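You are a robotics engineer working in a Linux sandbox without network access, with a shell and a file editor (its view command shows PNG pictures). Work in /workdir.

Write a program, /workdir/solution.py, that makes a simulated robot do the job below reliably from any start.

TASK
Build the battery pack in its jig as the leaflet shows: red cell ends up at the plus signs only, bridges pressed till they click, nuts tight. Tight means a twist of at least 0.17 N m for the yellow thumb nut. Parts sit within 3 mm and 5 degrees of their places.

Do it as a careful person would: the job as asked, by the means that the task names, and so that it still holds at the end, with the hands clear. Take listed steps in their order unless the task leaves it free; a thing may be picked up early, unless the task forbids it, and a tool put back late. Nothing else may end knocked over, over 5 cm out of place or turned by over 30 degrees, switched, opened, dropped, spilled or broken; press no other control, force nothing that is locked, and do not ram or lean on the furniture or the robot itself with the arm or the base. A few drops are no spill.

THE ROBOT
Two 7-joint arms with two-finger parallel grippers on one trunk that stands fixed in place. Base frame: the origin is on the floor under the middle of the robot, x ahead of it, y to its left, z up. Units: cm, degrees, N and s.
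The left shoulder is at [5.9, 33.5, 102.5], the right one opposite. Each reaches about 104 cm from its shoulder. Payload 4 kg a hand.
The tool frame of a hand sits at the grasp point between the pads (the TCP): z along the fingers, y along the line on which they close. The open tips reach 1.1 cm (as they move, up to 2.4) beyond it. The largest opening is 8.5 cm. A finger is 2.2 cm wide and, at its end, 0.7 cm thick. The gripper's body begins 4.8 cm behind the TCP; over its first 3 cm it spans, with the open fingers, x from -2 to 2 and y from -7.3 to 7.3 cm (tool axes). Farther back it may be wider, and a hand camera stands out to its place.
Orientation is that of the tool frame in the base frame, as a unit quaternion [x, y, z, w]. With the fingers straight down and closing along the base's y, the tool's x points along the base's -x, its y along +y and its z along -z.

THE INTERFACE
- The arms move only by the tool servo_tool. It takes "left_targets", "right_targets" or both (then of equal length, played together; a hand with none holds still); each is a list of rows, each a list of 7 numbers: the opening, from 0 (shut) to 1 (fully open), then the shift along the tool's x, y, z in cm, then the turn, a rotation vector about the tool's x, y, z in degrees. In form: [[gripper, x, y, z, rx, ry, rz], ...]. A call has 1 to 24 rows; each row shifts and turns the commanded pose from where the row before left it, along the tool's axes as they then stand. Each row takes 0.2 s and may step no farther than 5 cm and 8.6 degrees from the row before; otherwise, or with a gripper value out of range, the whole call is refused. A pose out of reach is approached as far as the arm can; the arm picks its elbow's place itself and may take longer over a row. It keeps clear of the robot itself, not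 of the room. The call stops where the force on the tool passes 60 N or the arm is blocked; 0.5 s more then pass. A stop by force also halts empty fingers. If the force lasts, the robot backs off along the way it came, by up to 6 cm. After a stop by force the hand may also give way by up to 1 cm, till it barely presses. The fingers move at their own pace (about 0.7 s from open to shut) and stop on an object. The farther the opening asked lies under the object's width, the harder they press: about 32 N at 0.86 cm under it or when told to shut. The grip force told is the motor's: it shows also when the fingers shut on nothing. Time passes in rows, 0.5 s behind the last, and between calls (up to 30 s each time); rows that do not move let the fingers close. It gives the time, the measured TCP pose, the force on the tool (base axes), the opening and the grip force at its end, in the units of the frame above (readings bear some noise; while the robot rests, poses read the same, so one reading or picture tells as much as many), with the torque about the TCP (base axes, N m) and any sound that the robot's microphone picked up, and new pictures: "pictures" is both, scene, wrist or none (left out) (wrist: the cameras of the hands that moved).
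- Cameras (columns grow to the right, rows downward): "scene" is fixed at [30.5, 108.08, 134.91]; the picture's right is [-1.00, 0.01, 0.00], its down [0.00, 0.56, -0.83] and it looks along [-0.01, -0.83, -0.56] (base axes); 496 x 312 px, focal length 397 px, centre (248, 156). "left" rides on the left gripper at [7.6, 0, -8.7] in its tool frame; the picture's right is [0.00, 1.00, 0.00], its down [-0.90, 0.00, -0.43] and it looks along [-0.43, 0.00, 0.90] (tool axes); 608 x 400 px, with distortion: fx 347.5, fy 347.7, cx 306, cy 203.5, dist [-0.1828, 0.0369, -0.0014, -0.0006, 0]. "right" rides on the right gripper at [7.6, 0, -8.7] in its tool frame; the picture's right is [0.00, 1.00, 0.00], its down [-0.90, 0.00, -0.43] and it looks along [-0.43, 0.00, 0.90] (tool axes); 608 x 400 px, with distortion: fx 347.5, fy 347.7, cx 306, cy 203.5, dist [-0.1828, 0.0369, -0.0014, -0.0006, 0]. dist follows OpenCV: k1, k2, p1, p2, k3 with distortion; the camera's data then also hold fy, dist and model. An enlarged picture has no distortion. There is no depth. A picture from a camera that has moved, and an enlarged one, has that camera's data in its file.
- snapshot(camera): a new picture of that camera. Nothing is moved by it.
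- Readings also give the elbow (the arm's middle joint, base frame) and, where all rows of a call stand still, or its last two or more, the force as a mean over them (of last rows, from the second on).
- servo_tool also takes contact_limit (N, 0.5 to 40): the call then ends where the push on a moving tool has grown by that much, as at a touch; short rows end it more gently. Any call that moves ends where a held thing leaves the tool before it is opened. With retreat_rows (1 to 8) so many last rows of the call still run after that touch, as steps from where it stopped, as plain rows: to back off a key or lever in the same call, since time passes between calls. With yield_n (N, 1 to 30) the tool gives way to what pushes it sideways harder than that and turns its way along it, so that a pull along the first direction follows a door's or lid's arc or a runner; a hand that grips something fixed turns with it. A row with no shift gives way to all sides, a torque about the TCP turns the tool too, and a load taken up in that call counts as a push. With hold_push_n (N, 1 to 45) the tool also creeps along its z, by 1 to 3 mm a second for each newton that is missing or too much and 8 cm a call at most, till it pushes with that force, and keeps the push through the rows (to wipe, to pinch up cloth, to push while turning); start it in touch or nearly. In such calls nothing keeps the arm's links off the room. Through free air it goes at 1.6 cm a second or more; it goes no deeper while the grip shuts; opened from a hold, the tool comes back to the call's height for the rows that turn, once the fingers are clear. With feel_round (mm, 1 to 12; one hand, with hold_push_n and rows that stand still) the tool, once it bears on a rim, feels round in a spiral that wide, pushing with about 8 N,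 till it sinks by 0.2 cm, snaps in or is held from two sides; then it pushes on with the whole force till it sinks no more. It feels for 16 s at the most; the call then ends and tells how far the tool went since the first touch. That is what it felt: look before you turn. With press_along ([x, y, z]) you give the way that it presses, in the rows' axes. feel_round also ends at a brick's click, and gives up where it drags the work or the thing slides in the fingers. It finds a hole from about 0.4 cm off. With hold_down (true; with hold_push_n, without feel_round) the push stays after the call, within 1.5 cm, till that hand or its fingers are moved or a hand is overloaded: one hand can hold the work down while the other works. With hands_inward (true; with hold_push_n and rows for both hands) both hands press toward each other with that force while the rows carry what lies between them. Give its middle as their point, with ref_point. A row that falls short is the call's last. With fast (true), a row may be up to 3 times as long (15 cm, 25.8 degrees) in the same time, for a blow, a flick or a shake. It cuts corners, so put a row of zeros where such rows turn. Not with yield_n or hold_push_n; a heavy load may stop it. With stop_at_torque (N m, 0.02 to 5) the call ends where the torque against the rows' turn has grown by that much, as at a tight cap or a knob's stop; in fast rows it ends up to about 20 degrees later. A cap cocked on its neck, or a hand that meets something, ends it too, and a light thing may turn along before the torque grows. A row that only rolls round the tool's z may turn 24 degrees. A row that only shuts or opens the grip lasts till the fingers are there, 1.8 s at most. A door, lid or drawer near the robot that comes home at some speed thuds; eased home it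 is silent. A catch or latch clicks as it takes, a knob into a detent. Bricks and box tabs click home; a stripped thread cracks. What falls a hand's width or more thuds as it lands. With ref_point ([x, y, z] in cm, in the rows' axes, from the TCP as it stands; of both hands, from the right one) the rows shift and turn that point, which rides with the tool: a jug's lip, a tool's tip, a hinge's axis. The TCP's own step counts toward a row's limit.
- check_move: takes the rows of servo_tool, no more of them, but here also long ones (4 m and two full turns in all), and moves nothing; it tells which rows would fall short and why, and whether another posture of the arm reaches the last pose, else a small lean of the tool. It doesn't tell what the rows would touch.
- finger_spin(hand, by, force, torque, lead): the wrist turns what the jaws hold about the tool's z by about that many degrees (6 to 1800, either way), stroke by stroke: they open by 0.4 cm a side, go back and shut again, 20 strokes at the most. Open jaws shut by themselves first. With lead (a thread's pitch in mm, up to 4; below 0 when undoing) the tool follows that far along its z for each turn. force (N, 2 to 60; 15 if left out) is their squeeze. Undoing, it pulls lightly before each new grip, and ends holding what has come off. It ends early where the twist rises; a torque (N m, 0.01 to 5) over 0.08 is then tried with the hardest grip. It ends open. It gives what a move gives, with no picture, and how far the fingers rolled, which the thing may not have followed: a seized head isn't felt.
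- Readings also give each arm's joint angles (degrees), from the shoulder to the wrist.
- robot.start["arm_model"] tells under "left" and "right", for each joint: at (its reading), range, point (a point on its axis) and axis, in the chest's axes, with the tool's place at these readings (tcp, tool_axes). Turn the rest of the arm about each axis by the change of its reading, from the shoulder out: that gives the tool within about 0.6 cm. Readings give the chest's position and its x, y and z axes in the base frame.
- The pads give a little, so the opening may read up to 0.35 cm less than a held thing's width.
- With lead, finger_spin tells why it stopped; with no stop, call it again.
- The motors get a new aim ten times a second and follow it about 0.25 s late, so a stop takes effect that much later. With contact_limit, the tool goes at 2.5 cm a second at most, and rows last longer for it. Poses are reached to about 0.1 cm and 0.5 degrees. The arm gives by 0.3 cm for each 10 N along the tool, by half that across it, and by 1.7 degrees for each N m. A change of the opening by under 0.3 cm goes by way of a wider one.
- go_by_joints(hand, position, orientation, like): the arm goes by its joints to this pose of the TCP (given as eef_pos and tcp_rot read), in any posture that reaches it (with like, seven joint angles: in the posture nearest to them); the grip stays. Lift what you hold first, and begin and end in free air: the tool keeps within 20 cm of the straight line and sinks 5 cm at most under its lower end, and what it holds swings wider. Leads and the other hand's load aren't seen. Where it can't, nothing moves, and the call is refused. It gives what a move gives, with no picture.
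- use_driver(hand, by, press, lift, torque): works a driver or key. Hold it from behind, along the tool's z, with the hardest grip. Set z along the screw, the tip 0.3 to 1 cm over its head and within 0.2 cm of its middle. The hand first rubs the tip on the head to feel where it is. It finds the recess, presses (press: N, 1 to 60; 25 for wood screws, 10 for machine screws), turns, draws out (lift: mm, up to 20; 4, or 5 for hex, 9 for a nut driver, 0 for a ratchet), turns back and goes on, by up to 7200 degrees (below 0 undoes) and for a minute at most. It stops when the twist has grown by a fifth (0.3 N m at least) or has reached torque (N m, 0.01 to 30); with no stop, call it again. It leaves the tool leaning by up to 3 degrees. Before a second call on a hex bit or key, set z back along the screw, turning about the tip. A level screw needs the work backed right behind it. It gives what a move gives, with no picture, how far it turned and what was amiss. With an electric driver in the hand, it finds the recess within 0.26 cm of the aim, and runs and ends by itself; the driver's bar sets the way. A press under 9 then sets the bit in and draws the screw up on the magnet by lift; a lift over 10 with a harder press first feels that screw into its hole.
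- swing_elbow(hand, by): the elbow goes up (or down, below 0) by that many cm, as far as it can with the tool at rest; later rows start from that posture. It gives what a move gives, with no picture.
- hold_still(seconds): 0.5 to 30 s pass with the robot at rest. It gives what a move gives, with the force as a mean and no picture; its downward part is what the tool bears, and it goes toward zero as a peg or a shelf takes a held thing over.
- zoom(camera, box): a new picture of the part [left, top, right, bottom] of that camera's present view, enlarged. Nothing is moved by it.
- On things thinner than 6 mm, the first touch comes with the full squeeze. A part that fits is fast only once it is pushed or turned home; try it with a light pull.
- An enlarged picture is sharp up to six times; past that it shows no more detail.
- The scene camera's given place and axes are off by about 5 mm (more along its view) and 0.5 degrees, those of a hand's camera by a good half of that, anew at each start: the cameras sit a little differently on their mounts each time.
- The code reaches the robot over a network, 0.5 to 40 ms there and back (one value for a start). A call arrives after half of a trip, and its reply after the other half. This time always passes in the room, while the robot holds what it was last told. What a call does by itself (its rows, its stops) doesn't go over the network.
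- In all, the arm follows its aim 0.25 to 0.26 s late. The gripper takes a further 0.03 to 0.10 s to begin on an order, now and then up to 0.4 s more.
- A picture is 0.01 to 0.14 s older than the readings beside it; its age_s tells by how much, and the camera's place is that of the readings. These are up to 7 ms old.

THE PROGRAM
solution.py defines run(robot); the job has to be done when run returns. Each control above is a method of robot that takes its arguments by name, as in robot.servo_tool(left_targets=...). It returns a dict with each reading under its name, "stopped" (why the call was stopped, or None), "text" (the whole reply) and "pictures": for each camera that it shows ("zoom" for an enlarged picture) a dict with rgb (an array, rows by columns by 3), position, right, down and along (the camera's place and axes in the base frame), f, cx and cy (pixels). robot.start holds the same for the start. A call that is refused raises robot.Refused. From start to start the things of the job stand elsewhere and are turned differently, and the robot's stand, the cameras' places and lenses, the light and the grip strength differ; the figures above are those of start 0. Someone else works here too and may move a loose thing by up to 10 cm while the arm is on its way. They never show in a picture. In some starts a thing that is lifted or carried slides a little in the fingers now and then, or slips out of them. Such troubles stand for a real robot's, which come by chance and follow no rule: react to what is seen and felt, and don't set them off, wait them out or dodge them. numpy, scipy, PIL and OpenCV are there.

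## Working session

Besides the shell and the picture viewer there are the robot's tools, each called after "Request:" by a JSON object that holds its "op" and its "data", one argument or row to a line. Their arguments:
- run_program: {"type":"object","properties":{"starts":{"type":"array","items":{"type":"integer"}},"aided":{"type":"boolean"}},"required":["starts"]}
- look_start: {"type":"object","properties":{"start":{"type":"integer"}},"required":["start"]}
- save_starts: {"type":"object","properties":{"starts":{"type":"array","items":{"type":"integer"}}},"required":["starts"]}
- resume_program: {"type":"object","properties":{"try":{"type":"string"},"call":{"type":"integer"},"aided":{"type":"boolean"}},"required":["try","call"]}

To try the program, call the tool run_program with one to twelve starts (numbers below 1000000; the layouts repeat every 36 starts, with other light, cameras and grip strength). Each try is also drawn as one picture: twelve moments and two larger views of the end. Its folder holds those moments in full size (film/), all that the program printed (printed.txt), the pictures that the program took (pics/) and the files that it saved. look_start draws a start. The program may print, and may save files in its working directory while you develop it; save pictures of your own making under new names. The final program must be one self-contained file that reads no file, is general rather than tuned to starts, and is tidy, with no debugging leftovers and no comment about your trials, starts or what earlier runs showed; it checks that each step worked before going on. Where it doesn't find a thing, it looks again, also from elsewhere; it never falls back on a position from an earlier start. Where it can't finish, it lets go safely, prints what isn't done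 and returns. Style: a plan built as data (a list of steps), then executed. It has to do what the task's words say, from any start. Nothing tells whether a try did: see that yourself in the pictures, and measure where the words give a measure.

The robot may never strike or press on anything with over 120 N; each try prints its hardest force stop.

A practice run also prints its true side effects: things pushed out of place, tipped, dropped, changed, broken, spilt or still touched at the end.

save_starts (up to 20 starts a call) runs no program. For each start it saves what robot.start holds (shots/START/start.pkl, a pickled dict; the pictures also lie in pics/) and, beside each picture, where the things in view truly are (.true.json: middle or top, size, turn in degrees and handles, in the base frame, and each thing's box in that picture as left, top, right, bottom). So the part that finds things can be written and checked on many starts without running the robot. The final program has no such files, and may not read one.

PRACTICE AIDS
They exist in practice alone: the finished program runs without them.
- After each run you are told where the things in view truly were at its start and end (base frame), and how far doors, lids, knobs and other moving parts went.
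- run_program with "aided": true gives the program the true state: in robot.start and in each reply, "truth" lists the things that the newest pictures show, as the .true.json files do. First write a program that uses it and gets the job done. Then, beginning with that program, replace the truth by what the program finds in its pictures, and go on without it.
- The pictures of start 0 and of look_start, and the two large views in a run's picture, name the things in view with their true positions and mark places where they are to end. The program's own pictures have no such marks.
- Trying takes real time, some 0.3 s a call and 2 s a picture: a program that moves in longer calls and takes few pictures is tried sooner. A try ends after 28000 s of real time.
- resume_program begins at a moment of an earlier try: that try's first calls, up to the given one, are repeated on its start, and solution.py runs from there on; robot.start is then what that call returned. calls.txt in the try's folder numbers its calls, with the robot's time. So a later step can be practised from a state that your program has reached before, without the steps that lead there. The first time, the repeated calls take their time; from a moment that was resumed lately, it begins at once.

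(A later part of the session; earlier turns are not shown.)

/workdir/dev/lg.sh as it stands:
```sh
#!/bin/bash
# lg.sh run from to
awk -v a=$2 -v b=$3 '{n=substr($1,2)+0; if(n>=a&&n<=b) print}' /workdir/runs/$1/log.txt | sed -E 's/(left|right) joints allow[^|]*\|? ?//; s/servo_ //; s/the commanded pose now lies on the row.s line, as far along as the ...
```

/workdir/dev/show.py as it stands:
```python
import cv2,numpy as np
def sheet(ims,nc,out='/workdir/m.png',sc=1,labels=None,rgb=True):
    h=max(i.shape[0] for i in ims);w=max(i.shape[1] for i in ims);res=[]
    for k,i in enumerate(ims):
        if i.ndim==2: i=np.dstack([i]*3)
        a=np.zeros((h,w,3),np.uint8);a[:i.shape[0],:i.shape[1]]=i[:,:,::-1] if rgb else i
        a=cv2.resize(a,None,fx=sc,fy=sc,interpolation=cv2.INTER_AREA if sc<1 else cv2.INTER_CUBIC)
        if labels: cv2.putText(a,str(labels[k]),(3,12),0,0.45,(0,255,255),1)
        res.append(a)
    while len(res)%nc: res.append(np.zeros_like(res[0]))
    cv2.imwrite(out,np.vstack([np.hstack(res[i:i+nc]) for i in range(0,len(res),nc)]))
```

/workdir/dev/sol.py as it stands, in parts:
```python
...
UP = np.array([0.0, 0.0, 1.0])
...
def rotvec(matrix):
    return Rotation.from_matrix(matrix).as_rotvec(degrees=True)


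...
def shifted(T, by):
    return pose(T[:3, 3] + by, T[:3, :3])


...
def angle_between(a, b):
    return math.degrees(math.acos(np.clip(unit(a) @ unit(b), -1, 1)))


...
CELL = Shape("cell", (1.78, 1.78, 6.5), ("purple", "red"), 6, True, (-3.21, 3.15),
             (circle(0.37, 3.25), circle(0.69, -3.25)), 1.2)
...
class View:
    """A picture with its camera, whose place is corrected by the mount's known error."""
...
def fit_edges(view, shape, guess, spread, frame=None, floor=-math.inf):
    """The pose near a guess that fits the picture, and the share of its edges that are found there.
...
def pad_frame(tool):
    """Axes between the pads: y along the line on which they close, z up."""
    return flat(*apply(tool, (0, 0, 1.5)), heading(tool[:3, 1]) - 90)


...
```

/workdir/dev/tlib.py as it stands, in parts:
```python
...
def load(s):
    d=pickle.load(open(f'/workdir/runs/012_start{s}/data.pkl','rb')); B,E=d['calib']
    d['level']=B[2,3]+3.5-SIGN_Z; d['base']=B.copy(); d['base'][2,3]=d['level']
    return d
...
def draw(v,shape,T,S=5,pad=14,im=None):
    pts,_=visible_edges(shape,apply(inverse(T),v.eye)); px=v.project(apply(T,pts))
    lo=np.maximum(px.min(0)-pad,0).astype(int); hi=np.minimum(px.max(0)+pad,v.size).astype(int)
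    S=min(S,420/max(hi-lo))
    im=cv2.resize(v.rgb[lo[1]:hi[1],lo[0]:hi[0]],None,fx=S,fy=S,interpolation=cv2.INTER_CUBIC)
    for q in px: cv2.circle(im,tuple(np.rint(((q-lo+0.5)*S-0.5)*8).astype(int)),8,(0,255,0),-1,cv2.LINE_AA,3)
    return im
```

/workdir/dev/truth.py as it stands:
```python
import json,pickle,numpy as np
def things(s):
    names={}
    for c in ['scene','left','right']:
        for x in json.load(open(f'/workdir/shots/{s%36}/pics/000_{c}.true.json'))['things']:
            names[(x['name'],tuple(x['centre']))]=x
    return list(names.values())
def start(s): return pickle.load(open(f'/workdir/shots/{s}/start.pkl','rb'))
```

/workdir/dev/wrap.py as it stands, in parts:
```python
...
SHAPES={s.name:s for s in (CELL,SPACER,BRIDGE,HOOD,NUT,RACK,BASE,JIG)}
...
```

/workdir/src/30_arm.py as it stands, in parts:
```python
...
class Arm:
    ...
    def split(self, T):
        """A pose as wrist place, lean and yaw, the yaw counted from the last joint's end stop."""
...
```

```bash
cd /workdir; dev/lg.sh 015_start3 172 222 | cut -c1-170 | grep -v -E 'approach|take>|let_go'; dev/lg.sh 015_start20 156 173 | cut -c1-170; grep -h -i -E "snap|click" runs/015_start{3,12,20}/log.txt | cut -c1-60
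```

```text
[172 273s] LOAD slid bridge pitch 0 fit [ 0. -0.01 0.08] turn 0.0 e 0.87 true [0.07 0. 0.06] 0
[172 273s] LOAD full bridge pitch 0 fit [-0.05 -0.01 0.15] turn 0.6 e 0.86 true [0.07 0. 0.06] 0
[173 274s] put>slide l 3 {cl: 4} [64.78,0.53,86.58] F [0.6,-0.5,-0.9] g 2.01 23.7 
[174 275s] put>slide l 2 {cl: 4} [64.83,0.51,86.07] F [0.5,-0.6,-0.2] g 2.01 23.8 
[175 277s] put>slide l 6 {cl: 4} [64.82,0.37,84.84] F [-0.5,-0.5,2.2] g 2.01 23.1 heard: snap
[177 279s] DONE 7 real 376
[185 289s] LOAD grip bridge pitch 14 fit [-0.01 -0.04 0. ] turn 0.0 e 0.84 true [ 0.06 0.03 -0.26] 0
[186 290s] take l 3 [81.62,20.2,79.97] F [1.0,-0.2,0.7] g 2.0 24.2 
[187 296s] put>travel>go l 23 [61.29,-3.01,88.0] F [-0.7,0.1,-1.0] g 2.0 23.9 
[188 296s] LOAD slid bridge pitch 14 fit [-0. -0.04 -0.08] turn 0.0 e 0.76 true [ 0.01 0. -0.18] 0
[188 296s] LOAD full bridge pitch 14 fit [-0.06 -0.02 0.1 ] turn 4.8 e 0.84 true [ 0.01 0. -0.18] 0
[189 297s] put>slide l 3 {cl: 4} [61.31,-2.95,86.84] F [0.2,0.0,0.2] g 2.0 23.8 
[190 298s] put>slide l 2 {cl: 4} [61.36,-2.89,86.34] F [0.4,-0.3,0.0] g 2.0 23.6 
[191 300s] put>slide l 6 {cl: 4} [61.37,-2.98,85.3] F [0.6,-0.2,-0.5] g 2.0 24.0 heard: snap | stopped in row 6 : TOUCH; 
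[193 302s] DONE 8 real 403
[201 312s] LOAD grip bridge pitch 14 fit [ 0.04 -0.07 0. ] turn -0.0 e 0.88 true [ 0.01 0.05 -0.11] 0
[202 313s] take l 3 [75.61,-3.23,79.92] F [0.0,0.1,-0.7] g 1.97 23.4 
[203 318s] put>travel>go l 22 [58.15,-6.21,87.86] F [0.9,0.2,0.2] g 1.97 23.2 
[204 318s] LOAD slid bridge pitch 14 fit [ 0. -0.01 -0.14] turn 0.0 e 0.76 true [-0.05 0.03 -0.08] 0
[204 318s] LOAD full bridge pitch 14 fit [-0.13 0.01 0.16] turn 4.3 e 0.90 true [-0.05 0.03 -0.08] 0
[205 320s] put>slide l 3 {cl: 4} [58.16,-6.18,86.57] F [0.3,0.1,-0.2] g 1.97 23.9 
[206 320s] put>slide l 2 {cl: 4} [58.26,-6.23,86.04] F [-0.4,-0.6,0.4] g 1.97 24.2 
[207 322s] put>slide l 6 {cl: 4} [58.1,-6.2,85.3] F [-0.5,0.0,0.5] g 1.97 24.2 stopped in row 6 : TOUCH; 
[208 339s] put l 3 {hold_push_n: 8,feel_round: 3} [58.35,-6.23,85.26] F [0.2,4.0,7.0] g 1.97 23.9 the left tool went since the first touch: [0.23,0.01,-0.01]
[209 340s] put>slide l 3 [57.94,-6.43,86.18] F [0.8,-0.5,-1.0] g 1.97 24.4 
[210 340s] LOAD slid bridge pitch 10 fit [ 0. -0.01 0.02] turn 0.0 e 0.86 true [ 0.1 -0.06 -0.23] 4
[210 340s] LOAD full bridge pitch 10 fit [ 0. -0.01 0.02] turn 0.6 e 0.85 true [ 0.1 -0.06 -0.23] 4
[211 341s] put>slide l 1 {cl: 4} [58.22,-6.18,86.04] F [0.7,0.5,-0.2] g 1.97 23.7 
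[212 342s] put>slide l 2 {cl: 4} [58.14,-6.17,85.52] F [-0.1,-1.2,-0.2] g 1.97 23.6 
[213 344s] put>slide l 6 {cl: 4} [58.11,-6.17,85.29] F [-0.2,-0.5,0.9] g 1.97 23.7 stopped in row 4 : TOUCH; 
[214 361s] put l 3 {hold_push_n: 8,feel_round: 3} [58.35,-6.16,85.24] F [-0.9,2.8,7.2] g 1.97 24.2 the left tool went since the first touch: [0.22,-0.01,-0.01]
[215 362s] put>slide l 3 [57.98,-6.43,86.11] F [-0.9,0.3,0.1] g 1.97 24.1 
[216 362s] LOAD slid bridge pitch 9 fit [-0. -0.01 0.01] turn 0.0 e 0.86 true [ 0.11 -0.07 -0.26] 4
[216 362s] LOAD full bridge pitch 9 fit [-0.02 -0.01 0.04] turn 0.8 e 0.85 true [ 0.11 -0.07 -0.26] 4
[217 362s] put>slide l 1 {cl: 4} [58.22,-6.12,85.81] F [-1.0,0.1,-0.1] g 1.97 24.1 
[218 363s] put>slide l 1 {cl: 4} [58.1,-6.3,86.06] F [0.2,-0.4,0.4] g 1.97 23.7 
[219 365s] put>slide l 6 {cl: 4} [58.19,-6.15,85.26] F [-1.2,0.5,1.1] g 1.97 23.5 stopped in row 6 : TOUCH; 
[220 382s] put l 3 {hold_push_n: 8,feel_round: 3} [58.14,-6.06,85.23] F [-3.2,-1.7,9.5] g 1.97 23.8 the left tool went since the first touch: [-0.08,0.11,0.0]
[221 383s] put>slide l 3 [58.26,-5.81,86.14] F [0.9,0.3,-0.9] g 1.97 23.8 
[221 383s] TROUBLE bridge 3 clicked in the bridge wont go home
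[156 242s] take l 3 [72.97,9.41,80.06] F [0.0,0.0,-0.4] g 2.03 27.6 
[157 245s] put>travel>go l 14 [65.12,0.59,88.23] F [0.3,0.0,-0.2] g 2.03 28.3 
[158 245s] LOAD slid bridge pitch 0 fit [-0. 0. 0.03] turn -0.0 e 0.80 true [-0.02 -0.03 -0.1 ] 1
[158 245s] LOAD full bridge pitch 0 fit [-0.07 0. 0.15] turn 1.9 e 0.84 true [-0.02 -0.03 -0.1 ] 1
[159 247s] put>slide l 3 {cl: 4} [64.9,0.45,87.08] F [0.9,-0.8,-1.6] g 2.03 27.7 
[160 248s] put>slide l 2 {cl: 4} [64.91,0.59,86.5] F [0.1,-0.8,0.0] g 2.03 27.7 
[161 249s] put>slide l 6 {cl: 4} [64.88,0.42,85.31] F [0.6,0.5,1.8] g 2.03 27.4 
[162 250s] put>slide l 3 [64.85,0.46,87.2] F [-0.2,0.3,-0.8] g 2.03 27.7 
[163 250s] LOAD slid bridge pitch 0 fit [-0. -0. 0.04] turn 0.0 e 0.78 true [ 0.06 -0. -0.07] 1
[163 250s] LOAD full bridge pitch 0 fit [-0.03 -0. 0.07] turn -0.3 e 0.79 true [ 0.06 -0. -0.07] 1
[164 251s] put>slide l 1 {cl: 4} [64.86,0.46,87.09] F [-0.2,-0.3,0.3] g 2.03 28.0 
[165 252s] put>slide l 2 {cl: 4} [64.92,0.5,86.55] F [-1.0,0.4,0.1] g 2.03 28.0 
[166 254s] put>slide l 6 {cl: 4} [64.9,0.56,85.34] F [-0.4,0.4,1.7] g 2.03 27.4 
[167 255s] put>slide l 3 [64.81,0.43,87.34] F [0.4,0.1,-0.7] g 2.03 28.0 
[168 255s] LOAD slid bridge pitch 0 fit [-0. 0.01 -0.03] turn 0.0 e 0.78 true [ 0.02 0.02 -0.11] 0
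[168 255s] LOAD full bridge pitch 0 fit [-0.06 0.01 0.08] turn 2.0 e 0.81 true [ 0.02 0.02 -0.11] 0
[169 256s] put>slide l 1 {cl: 4} [64.81,0.43,87.08] F [0.0,0.0,-0.5] g 2.03 27.6 
[170 257s] put>slide l 2 {cl: 4} [64.82,0.54,86.51] F [0.1,0.0,0.1] g 2.03 28.0 
[171 258s] put>slide l 6 {cl: 4} [64.88,0.53,85.31] F [0.9,-0.1,1.2] g 2.03 27.7 
[172 260s] put>slide l 3 [64.86,0.46,87.27] F [0.4,1.3,0.7] g 2.03 28.1 
[172 260s] TROUBLE bridge 1 clicked in the bridge wont go home
[2 2s] prepare>survey>find_base>picture snapshot right pic 1
[5 7s] prepare>survey>find_base>picture snapshot left pic 2
[7 14s] prepare>survey>find_base>picture snapshot left pic 3
[9 15s] prepare>survey>calibrate>picture snapshot left pic 4
[11 18s] prepare>survey>calibrate>picture snapshot left pic 
[13 21s] prepare>survey>calibrate>picture snapshot left pic 
[15 24s] prepare>survey>calibrate>picture snapshot left pic 
[17 27s] prepare>survey>calibrate>picture snapshot left pic 
[21 38s] prepare>survey>calibrate>picture snapshot right pic
[23 41s] prepare>survey>calibrate>picture snapshot right pic
[25 44s] prepare>survey>calibrate>picture snapshot right pic
[27 47s] prepare>survey>calibrate>picture snapshot right pic
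[29 50s] prepare>survey>calibrate>picture snapshot right pic
[33 67s] approach>follow_part>look>picture snapshot left pic
[35 70s] approach>follow_part>look>picture snapshot left pic
[39 74s] take>note_grip>picture snapshot left pic 16
[42 78s] put>check_grip>picture snapshot left pic 17
[49 89s] approach>follow_part>look>picture snapshot left pic
[51 92s] approach>follow_part>look>picture snapshot left pic
[55 96s] take>note_grip>picture snapshot left pic 20
[58 100s] put>check_grip>picture snapshot left pic 21
[65 111s] approach>follow_part>look>picture snapshot left pi
[67 114s] approach>follow_part>look>picture snapshot left pi
[71 118s] take>note_grip>picture snapshot left pic 24
[74 124s] put>check_grip>picture snapshot left pic 25
[81 136s] approach>follow_part>look>picture snapshot left pi
[83 138s] approach>follow_part>look>picture snapshot left pi
[87 143s] take>note_grip>picture snapshot left pic 28
[90 148s] put>check_grip>picture snapshot left pic 29
[97 159s] approach>follow_part>look>picture snapshot left pi
[99 161s] approach>follow_part>look>picture snapshot left pi
[103 165s] take>note_grip>picture snapshot left pic 32
[106 171s] put>check_grip>picture snapshot left pic 33
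[113 181s] approach>follow_part>look>picture snapshot left p
[115 184s] approach>follow_part>look>picture snapshot left p
[119 188s] take>note_grip>picture snapshot left pic 36
[122 193s] put>check_grip>picture snapshot left pic 37
[129 204s] approach>follow_part>look>picture snapshot left p
[131 207s] approach>follow_part>look>picture snapshot left p
[133 211s] approach>search>look>picture snapshot left pic 40
[136 220s] approach>search>look>picture snapshot right pic 4
[138 222s] approach>search>look>picture snapshot right pic 4
[140 224s] approach>search>look>picture snapshot right pic 4
[143 234s] approach>search>look>picture snapshot left pic 44
[145 236s] approach>search>look>picture snapshot left pic 45
[147 240s] approach>follow_part>look>picture snapshot left p
[149 242s] approach>follow_part>look>picture snapshot left p
[153 246s] take>note_grip>picture snapshot left pic 48
[156 250s] put>check_grip>picture snapshot left pic 49
[163 262s] approach>follow_part>look>picture snapshot left p
[165 265s] approach>follow_part>look>picture snapshot left p
[169 268s] take>note_grip>picture snapshot left pic 52
[172 273s] put>check_grip>picture snapshot left pic 53
[175 277s] put>slide l servo_ 6 {'contact_limit': 4} [64.82,
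[179 284s] approach>follow_part>look>picture snapshot left p
[181 286s] approach>follow_part>look>picture snapshot left p
[185 289s] take>note_grip>picture snapshot left pic 56
[188 296s] put>check_grip>picture snapshot left pic 57
[191 300s] put>slide l servo_ 6 {'contact_limit': 4} [61.37,
[195 307s] approach>follow_part>look>picture snapshot left p
[197 309s] approach>follow_part>look>picture snapshot left p
[201 312s] take>note_grip>picture snapshot left pic 60
[204 318s] put>check_grip>picture snapshot left pic 61
[210 340s] put>check_grip>picture snapshot left pic 62
[216 362s] put>check_grip>picture snapshot left pic 63
[221 383s] TROUBLE bridge 3 clicked in the bridge won't go h
[2 2s] prepare>survey>find_base>picture snapshot right pic 1
[5 7s] prepare>survey>find_base>picture snapshot left pic 2
[7 13s] prepare>survey>find_base>picture snapshot left pic 3
[9 15s] prepare>survey>calibrate>picture snapshot left pic 4
[11 18s] prepare>survey>calibrate>picture snapshot left pic 
[13 21s] prepare>survey>calibrate>picture snapshot left pic 
[15 24s] prepare>survey>calibrate>picture snapshot left pic 
[17 26s] prepare>survey>calibrate>picture snapshot left pic 
[21 38s] prepare>survey>calibrate>picture snapshot right pic
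[23 40s] prepare>survey>calibrate>picture snapshot right pic
[25 43s] prepare>survey>calibrate>picture snapshot right pic
[27 46s] prepare>survey>calibrate>picture snapshot right pic
[29 49s] prepare>survey>calibrate>picture snapshot right pic
[31 57s] approach>follow_part>look>picture snapshot right pi
[33 60s] approach>follow_part>look>picture snapshot right pi
[37 64s] take>note_grip>picture snapshot right pic 16
[41 72s] put>check_grip>picture snapshot right pic 17
[49 88s] approach>follow_part>look>picture snapshot left pic
[51 90s] approach>follow_part>look>picture snapshot left pic
[55 94s] take>note_grip>picture snapshot left pic 20
[58 99s] put>check_grip>picture snapshot left pic 21
[65 110s] approach>follow_part>look>picture snapshot left pi
[67 112s] approach>follow_part>look>picture snapshot left pi
[71 117s] take>note_grip>picture snapshot left pic 24
[74 122s] put>check_grip>picture snapshot left pic 25
[81 134s] approach>follow_part>look>picture snapshot left pi
[83 136s] approach>follow_part>look>picture snapshot left pi
[87 140s] take>note_grip>picture snapshot left pic 28
[90 146s] put>check_grip>picture snapshot left pic 29
[97 156s] approach>follow_part>look>picture snapshot left pi
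[99 159s] approach>follow_part>look>picture snapshot left pi
[103 163s] take>note_grip>picture snapshot left pic 32
[106 168s] put>check_grip>picture snapshot left pic 33
[113 179s] approach>follow_part>look>picture snapshot left p
[115 181s] approach>follow_part>look>picture snapshot left p
[119 186s] take>note_grip>picture snapshot left pic 36
[122 191s] put>check_grip>picture snapshot left pic 37
[129 204s] approach>follow_part>look>picture snapshot left p
[131 206s] approach>follow_part>look>picture snapshot left p
[135 210s] take>note_grip>picture snapshot left pic 40
[138 215s] put>check_grip>picture snapshot left pic 41
[145 228s] approach>follow_part>look>picture snapshot left p
[147 230s] approach>follow_part>look>picture snapshot left p
[151 234s] take>note_grip>picture snapshot left pic 44
[154 239s] put>check_grip>picture snapshot left pic 45
[157 243s] put>slide l servo_ 6 {'contact_limit': 4} [64.8, 
[163 256s] approach>follow_part>look>picture snapshot right 
[165 258s] approach>follow_part>look>picture snapshot right 
[169 262s] take>note_grip>picture snapshot right pic 48
[172 266s] put>check_grip>picture snapshot right pic 49
[175 270s] put>slide r servo_ 6 {'contact_limit': 4} [61.35,
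[180 283s] approach>follow_part>look>picture snapshot left p
[182 285s] approach>follow_part>look>picture snapshot left p
[186 289s] take>note_grip>picture snapshot left pic 52
[189 293s] put>check_grip>picture snapshot left pic 53
[196 304s] approach>follow_part>look>picture snapshot left p
[198 306s] approach>follow_part>look>picture snapshot left p
[202 310s] take>note_grip>picture snapshot left pic 56
[205 315s] put>check_grip>picture snapshot left pic 57
[208 319s] put>slide l servo_ 6 {'contact_limit': 4} [58.38,
[212 325s] approach>follow_part>look>picture snapshot left p
[214 328s] approach>follow_part>look>picture snapshot left p
[218 332s] take>note_grip>picture snapshot left pic 60
[221 337s] put>check_grip>picture snapshot left pic 61
[228 349s] approach>follow_part>look>picture snapshot left p
[230 351s] approach>follow_part>look>picture snapshot left p
[234 354s] take>note_grip>picture snapshot left pic 64
[237 358s] put>check_grip>picture snapshot left pic 65
[244 369s] approach>follow_part>look>picture snapshot left p
[246 371s] approach>follow_part>look>picture snapshot left p
[250 375s] take>note_grip>picture snapshot left pic 68
[253 379s] put>check_grip>picture snapshot left pic 69
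[2 2s] prepare>survey>find_base>picture snapshot right pic 1
[5 7s] prepare>survey>find_base>picture snapshot left pic 2
[7 14s] prepare>survey>find_base>picture snapshot left pic 3
[9 15s] prepare>survey>calibrate>picture snapshot left pic 4
[11 18s] prepare>survey>calibrate>picture snapshot left pic 
[13 21s] prepare>survey>calibrate>picture snapshot left pic 
[15 24s] prepare>survey>calibrate>picture snapshot left pic 
[17 27s] prepare>survey>calibrate>picture snapshot left pic 
[21 38s] prepare>survey>calibrate>picture snapshot right pic
[23 41s] prepare>survey>calibrate>picture snapshot right pic
[25 44s] prepare>survey>calibrate>picture snapshot right pic
[27 47s] prepare>survey>calibrate>picture snapshot right pic
[29 50s] prepare>survey>calibrate>picture snapshot right pic
[31 58s] approach>follow_part>look>picture snapshot right pi
[33 61s] approach>follow_part>look>picture snapshot right pi
[37 65s] take>note_grip>picture snapshot right pic 16
[41 73s] put>check_grip>picture snapshot right pic 17
[48 83s] approach>follow_part>look>picture snapshot right pi
[50 86s] approach>follow_part>look>picture snapshot right pi
[54 90s] take>note_grip>picture snapshot right pic 20
[57 94s] put>check_grip>picture snapshot right pic 21
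[65 111s] approach>follow_part>look>picture snapshot left pi
[67 113s] approach>follow_part>look>picture snapshot left pi
[71 118s] take>note_grip>picture snapshot left pic 24
[74 123s] put>check_grip>picture snapshot left pic 25
[81 135s] approach>follow_part>look>picture snapshot left pi
[83 138s] approach>follow_part>look>picture snapshot left pi
[85 140s] approach>follow_part>look>picture snapshot left pi
[89 144s] take>note_grip>picture snapshot left pic 29
[92 149s] put>check_grip>picture snapshot left pic 30
[99 160s] approach>follow_part>look>picture snapshot left pi
[101 163s] approach>follow_part>look>picture snapshot left p
[105 167s] take>note_grip>picture snapshot left pic 33
[108 172s] put>check_grip>picture snapshot left pic 34
[115 183s] approach>search>look>picture snapshot left pic 35
[117 187s] approach>follow_part>look>picture snapshot left p
[119 189s] approach>follow_part>look>picture snapshot left p
[123 193s] take>note_grip>picture snapshot left pic 38
[126 199s] put>check_grip>picture snapshot left pic 39
[133 210s] approach>follow_part>look>picture snapshot left p
[135 213s] approach>follow_part>look>picture snapshot left p
[139 217s] take>note_grip>picture snapshot left pic 42
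[142 221s] put>check_grip>picture snapshot left pic 43
[149 235s] approach>follow_part>look>picture snapshot left p
[151 237s] approach>follow_part>look>picture snapshot left p
[155 241s] take>note_grip>picture snapshot left pic 46
[158 245s] put>check_grip>picture snapshot left pic 47
[163 250s] put>check_grip>picture snapshot left pic 48
[168 255s] put>check_grip>picture snapshot left pic 49
[172 260s] TROUBLE bridge 1 clicked in the bridge won't go h
```

```bash
cd /workdir
python3 - <<'P'
import numpy as np,glob
np.set_printoptions(precision=2,suppress=True,linewidth=200)
A=[];pairs=[]
for f in glob.glob('runs/015_*/miss.txt'):
    L=[l.split() for l in open(f)]
    D=np.array([[float(x) for x in l[1:]] for l in L])
    for i,d in enumerate(D):
        if np.linalg.norm(d[4:7])>0.5 or np.linalg.norm(d[7:])>1.3: print(f[5:17],L[i][0],d)
        if i and L[i][0]==L[i-1][0] and np.linalg.norm(d[1:4]-D[i-1][1:4])<4 and np.linalg.norm(d[4:7])<0.5: pairs.append((D[i-1][4:],d[4:],d[1:4]-D[i-1][1:4],d[0]))
        A.append(d)
A=np.array(A); print(len(A),'rms',np.sqrt(np.median(A[:,4:]**2,0))*1.48)
p=np.array([x[0] for x in pairs]);q=np.array([x[1] for x in pairs]);m=np.array([x[2] for x in pairs]);n=np.linalg.norm(m,axis=1)
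for name,s in(('still',n<1e-3),('small',(n>1e-3)&(n<0.8)),('mid',(n>=0.8)&(n<2)),('big',n>=2)):
    print(name,s.sum(),'sd',q[s].std(0),'mean',q[s].mean(0)[:3],'rho',np.array([np.corrcoef(p[s,k],q[s,k])[0,1] for k in range(6)]))
s=(n>1e-3)&(n<0.8)
for k in range(2): print(np.linalg.lstsq(np.column_stack([p[s,k],m[s,k]]),q[s,k],rcond=None)[0])
P
```

```text
015_start11/ right [ 15.    65.04 -20.69  98.    -0.12   0.54  -0.59  -0.06   0.57   0.29]
015_start0/m left [16.   32.44 54.21 88.53  0.77  0.19 -0.3  -0.13 -0.1  -1.33]
015_start20/ left [17.   60.67 -3.64 87.06  0.46  0.13  0.25 -0.32 -0.13  0.14]
015_start20/ left [ 2.   60.42 -3.75 85.36  0.45  0.16  0.19 -0.1  -0.04  0.31]
015_start20/ left [16.   65.31 -5.25 98.9   0.29  0.19  0.42 -0.23 -0.18  0.31]
015_start20/ left [20.   57.53 -6.78 87.07  0.42  0.09  0.28 -0.17 -0.19  0.29]
015_start20/ left [ 3.   57.28 -6.86 85.87  0.44  0.13  0.3  -0.12 -0.3  -0.04]
015_start20/ left [ 2.   57.28 -6.91 85.37  0.37  0.17  0.32 -0.04  0.11  0.25]
015_start20/ left [ 3.   61.35 -2.88 85.71  0.29  0.13  0.41 -0.02 -0.26  0.18]
015_start20/ left [ 6.   64.54  0.28 84.92  0.34  0.14  0.39 -0.06 -0.15  0.14]
015_start20/ left [ 6.   64.54  0.36 84.92  0.36  0.2   0.42 -0.32 -0.13  0.06]
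015_start20/ left [ 6.   64.54  0.31 84.92  0.34  0.22  0.39 -0.34 -0.39  0.09]
015_start7/m left [ 20.    28.    56.   114.     0.45   0.32   0.13  -0.09  -0.07  -0.36]
015_start7/m right [ 21.    28.   -56.   114.     0.44  -0.27   0.04   0.29   0.22  -0.05]
015_start7/m left [ 20.    28.    56.   114.     0.54   0.24   0.2    0.     0.    -0.52]
015_start7/m left [  3.    38.02 -12.99  78.43  -0.49   0.14   0.2   -0.15   0.18  -0.63]
015_start7/m left [ 20.    28.    56.   114.     0.52   0.06   0.34  -0.13   0.19  -0.78]
015_start7/m right [  7.    77.94  -7.82  99.14  -4.51 -13.54  -0.51  -4.81  19.39  -9.28]
015_start7/m right [  3.    72.71 -21.48 103.63   0.38  -0.09  -3.43   0.02  -0.23  -0.12]
015_start7/m right [  8.    66.04  -0.54  98.47   6.67 -20.08   1.7    0.76  -0.31 -17.69]
015_start7/m right [  3.    72.07 -20.73 105.17   0.43   0.04  -4.14   0.11   0.01   0.  ]
015_start7/m right [  8.    66.04  -0.54  98.47   6.18 -19.39   2.59   0.86  -0.77 -17.23]
015_start7/m right [  3.    71.72 -20.03 106.06   0.48  -0.1   -4.32   0.14  -0.09  -0.46]
015_start3/m left [ 3.   58.15 -6.18 86.7  -0.21 -0.25 -0.52 -0.11 -0.34  0.21]
015_start3/m left [ 1.   58.37 -5.93 86.5  -0.14 -0.25 -0.46 -0.24  0.14  0.25]
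015_start3/m left [ 2.   58.3  -5.93 86.   -0.16 -0.24 -0.48 -0.51  0.08  0.24]
015_start3/m left [ 3.   58.15 -6.18 86.7  -0.17 -0.25 -0.59 -0.35 -0.18  0.3 ]
015_start3/m left [ 1.   58.33 -5.93 86.5  -0.1  -0.19 -0.69 -0.54  0.17  0.18]
015_start3/m left [ 3.   58.15 -6.18 86.7   0.11  0.37 -0.56 -0.09 -0.17  1.25]
706 rms [0.11 0.08 0.1  0.21 0.18 0.21]
still 55 sd [0.15 0.09 0.12 0.21 0.17 0.17] mean [0.04 0.02 0.05] rho [0.98 0.95 0.82 0.77 0.6  0.67]
small 96 sd [0.13 0.08 0.12 0.22 0.19 0.18] mean [0.03 0.03 0.04] rho [0.93 0.82 0.75 0.57 0.61 0.42]
mid 72 sd [0.12 0.07 0.11 0.2  0.2  0.18] mean [0.01 0.02 0.02] rho [0.85 0.67 0.79 0.51 0.51 0.6 ]
big 149 sd [0.12 0.08 0.12 0.2  0.17 0.2 ] mean [0.02 0.02 0.04] rho [0.85 0.7  0.71 0.71 0.72 0.64]
[0.95 0.07]
[0.76 0.04]
```

```bash
cd /workdir; cat > dev/loadtest.py <<'P'
import sys,glob,pickle; sys.path.insert(0,'/workdir/dev')
from wrap import *
from tlib import draw,sheet
def cases(pat='0[12]*'):
    for f in sorted(glob.glob(f'/workdir/runs/{pat}/load_*.pkl')):
        d=pickle.load(open(f,'rb')); d['f']=f[14:-4]; d['shape']=SHAPES[d['shape']]
        if d['t'] is None: continue
        d['view']=View(d['pic'],d['err'],d['mat']); d['N']=d['tool']@d['load']; d['F']=pad_frame(d['tool']); d['true']=np.array(d['t']['centre'])
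        d['pitch']=angle_between(d['tool'][:3,2],-UP)
        yield d
if __name__=='__main__':
    R={}
    for d in cases():
        v,sh,N,F=d['view'],d['shape'],d['N'],d['F']; key=sh.name+('' if N[2,2]>0 else '-')
        e=lambda T:(T[:3,3]-d['true'])@F[:3,:3]
        if d['tag']=='grip':
            floor=d['level']+2.3 if sh is CELL else -1e9
            T,ed=fit_edges(v,sh,N,(0.6,0.15,0,0,0,0),F,floor); R.setdefault(('grip',key),[]).append([*e(N),*e(T)[:2],ed])
        elif d['t']['tilt']%180 in(0,1,179):
            T,ed=fit_edges(v,sh,shifted(N,-UP*.8),(0,.15,1.3,0,0,0),F); T2,e2=fit_edges(v,sh,T,(0.4,0.15,0.4,0,12,0),F)
            R.setdefault(('seat',key),[]).append([*e(T),ed,*e(T2)[::2],(rotvec(T2[:3,:3]@N[:3,:3].T)@F[:3,:3])[1],e2])
    for k in sorted(R): a=np.array(R[k]); print(k,len(a),'mean',a.mean(0),'sd',a.std(0),'min e %.2f'%a[:,-1].min())
P
python3 dev/loadtest.py; python3 - <<'P'
import sys; sys.path.insert(0,'/workdir/dev')
from loadtest import *
ims=[];seen={}
for d in cases():
    k=(d['shape'].name,d['N'][2,2]>0,round(d['pitch']/10))
    if d['tag']!='slid' or k in seen or d['shape'].size[0]>9: continue
    seen[k]=1; T=d['N'].copy(); T[:3,3]=d['true']; ims.append(draw(d['view'],d['shape'],T,3.0)[:330,:270])
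sheet(ims,5,labels=[str(k) for k in seen]); print(len(ims))
P
```

```text
('grip', 'bridge') 8 mean [-0.04 -0.02  0.13 -0.01 -0.03  0.86] sd [0.09 0.02 0.07 0.07 0.05 0.03] min e 0.81
('grip', 'cell') 18 mean [ 0.02 -0.   -0.02  0.05  0.02  0.89] sd [0.06 0.04 0.06 0.11 0.07 0.08] min e 0.71
('grip', 'cell-') 14 mean [ 0.03 -0.02 -0.02  0.05 -0.01  0.89] sd [0.07 0.04 0.04 0.07 0.07 0.06] min e 0.77
('grip', 'hood') 1 mean [-0.04  0.    0.03 -0.04  0.    0.95] sd [0. 0. 0. 0. 0. 0.] min e 0.95
('grip', 'nut') 2 mean [-0.05  0.03 -0.01 -0.11  0.01  0.76] sd [0.04 0.02 0.05 0.01 0.03 0.01] min e 0.75
('grip', 'spacer') 3 mean [-0.06  0.    0.03 -0.06 -0.02  0.86] sd [0.07 0.03 0.02 0.04 0.03 0.04] min e 0.83
('seat', 'bridge') 10 mean [-0.01 -0.    0.08  0.82 -0.07  0.2   0.89  0.85] sd [0.05 0.04 0.07 0.06 0.07 0.07 3.83 0.03] min e 0.79
('seat', 'cell') 17 mean [ 0.06  0.01 -0.03  0.82 -0.01  0.08 -0.03  0.87] sd [0.12 0.05 0.17 0.11 0.08 0.09 0.82 0.08] min e 0.65
('seat', 'cell-') 14 mean [ 0.06  0.01  0.    0.81  0.06  0.07 -1.03  0.86] sd [0.07 0.07 0.07 0.07 0.16 0.09 2.08 0.05] min e 0.75
('seat', 'hood') 1 mean [ 0.   -0.04  0.03  0.82 -0.03  0.12 -0.94  0.9 ] sd [0. 0. 0. 0. 0. 0. 0. 0.] min e 0.90
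('seat', 'nut') 2 mean [-0.1  -0.    0.05  0.83 -0.22  0.2   5.26  0.88] sd [0.03 0.02 0.05 0.01 0.04 0.06 0.27 0.01] min e 0.87
('seat', 'spacer') 3 mean [-0.04 -0.03  0.03  0.8  -0.08  0.07  0.04  0.84] sd [0.04 0.05 0.04 0.03 0.05 0.02 0.31 0.02] min e 0.82
7
```

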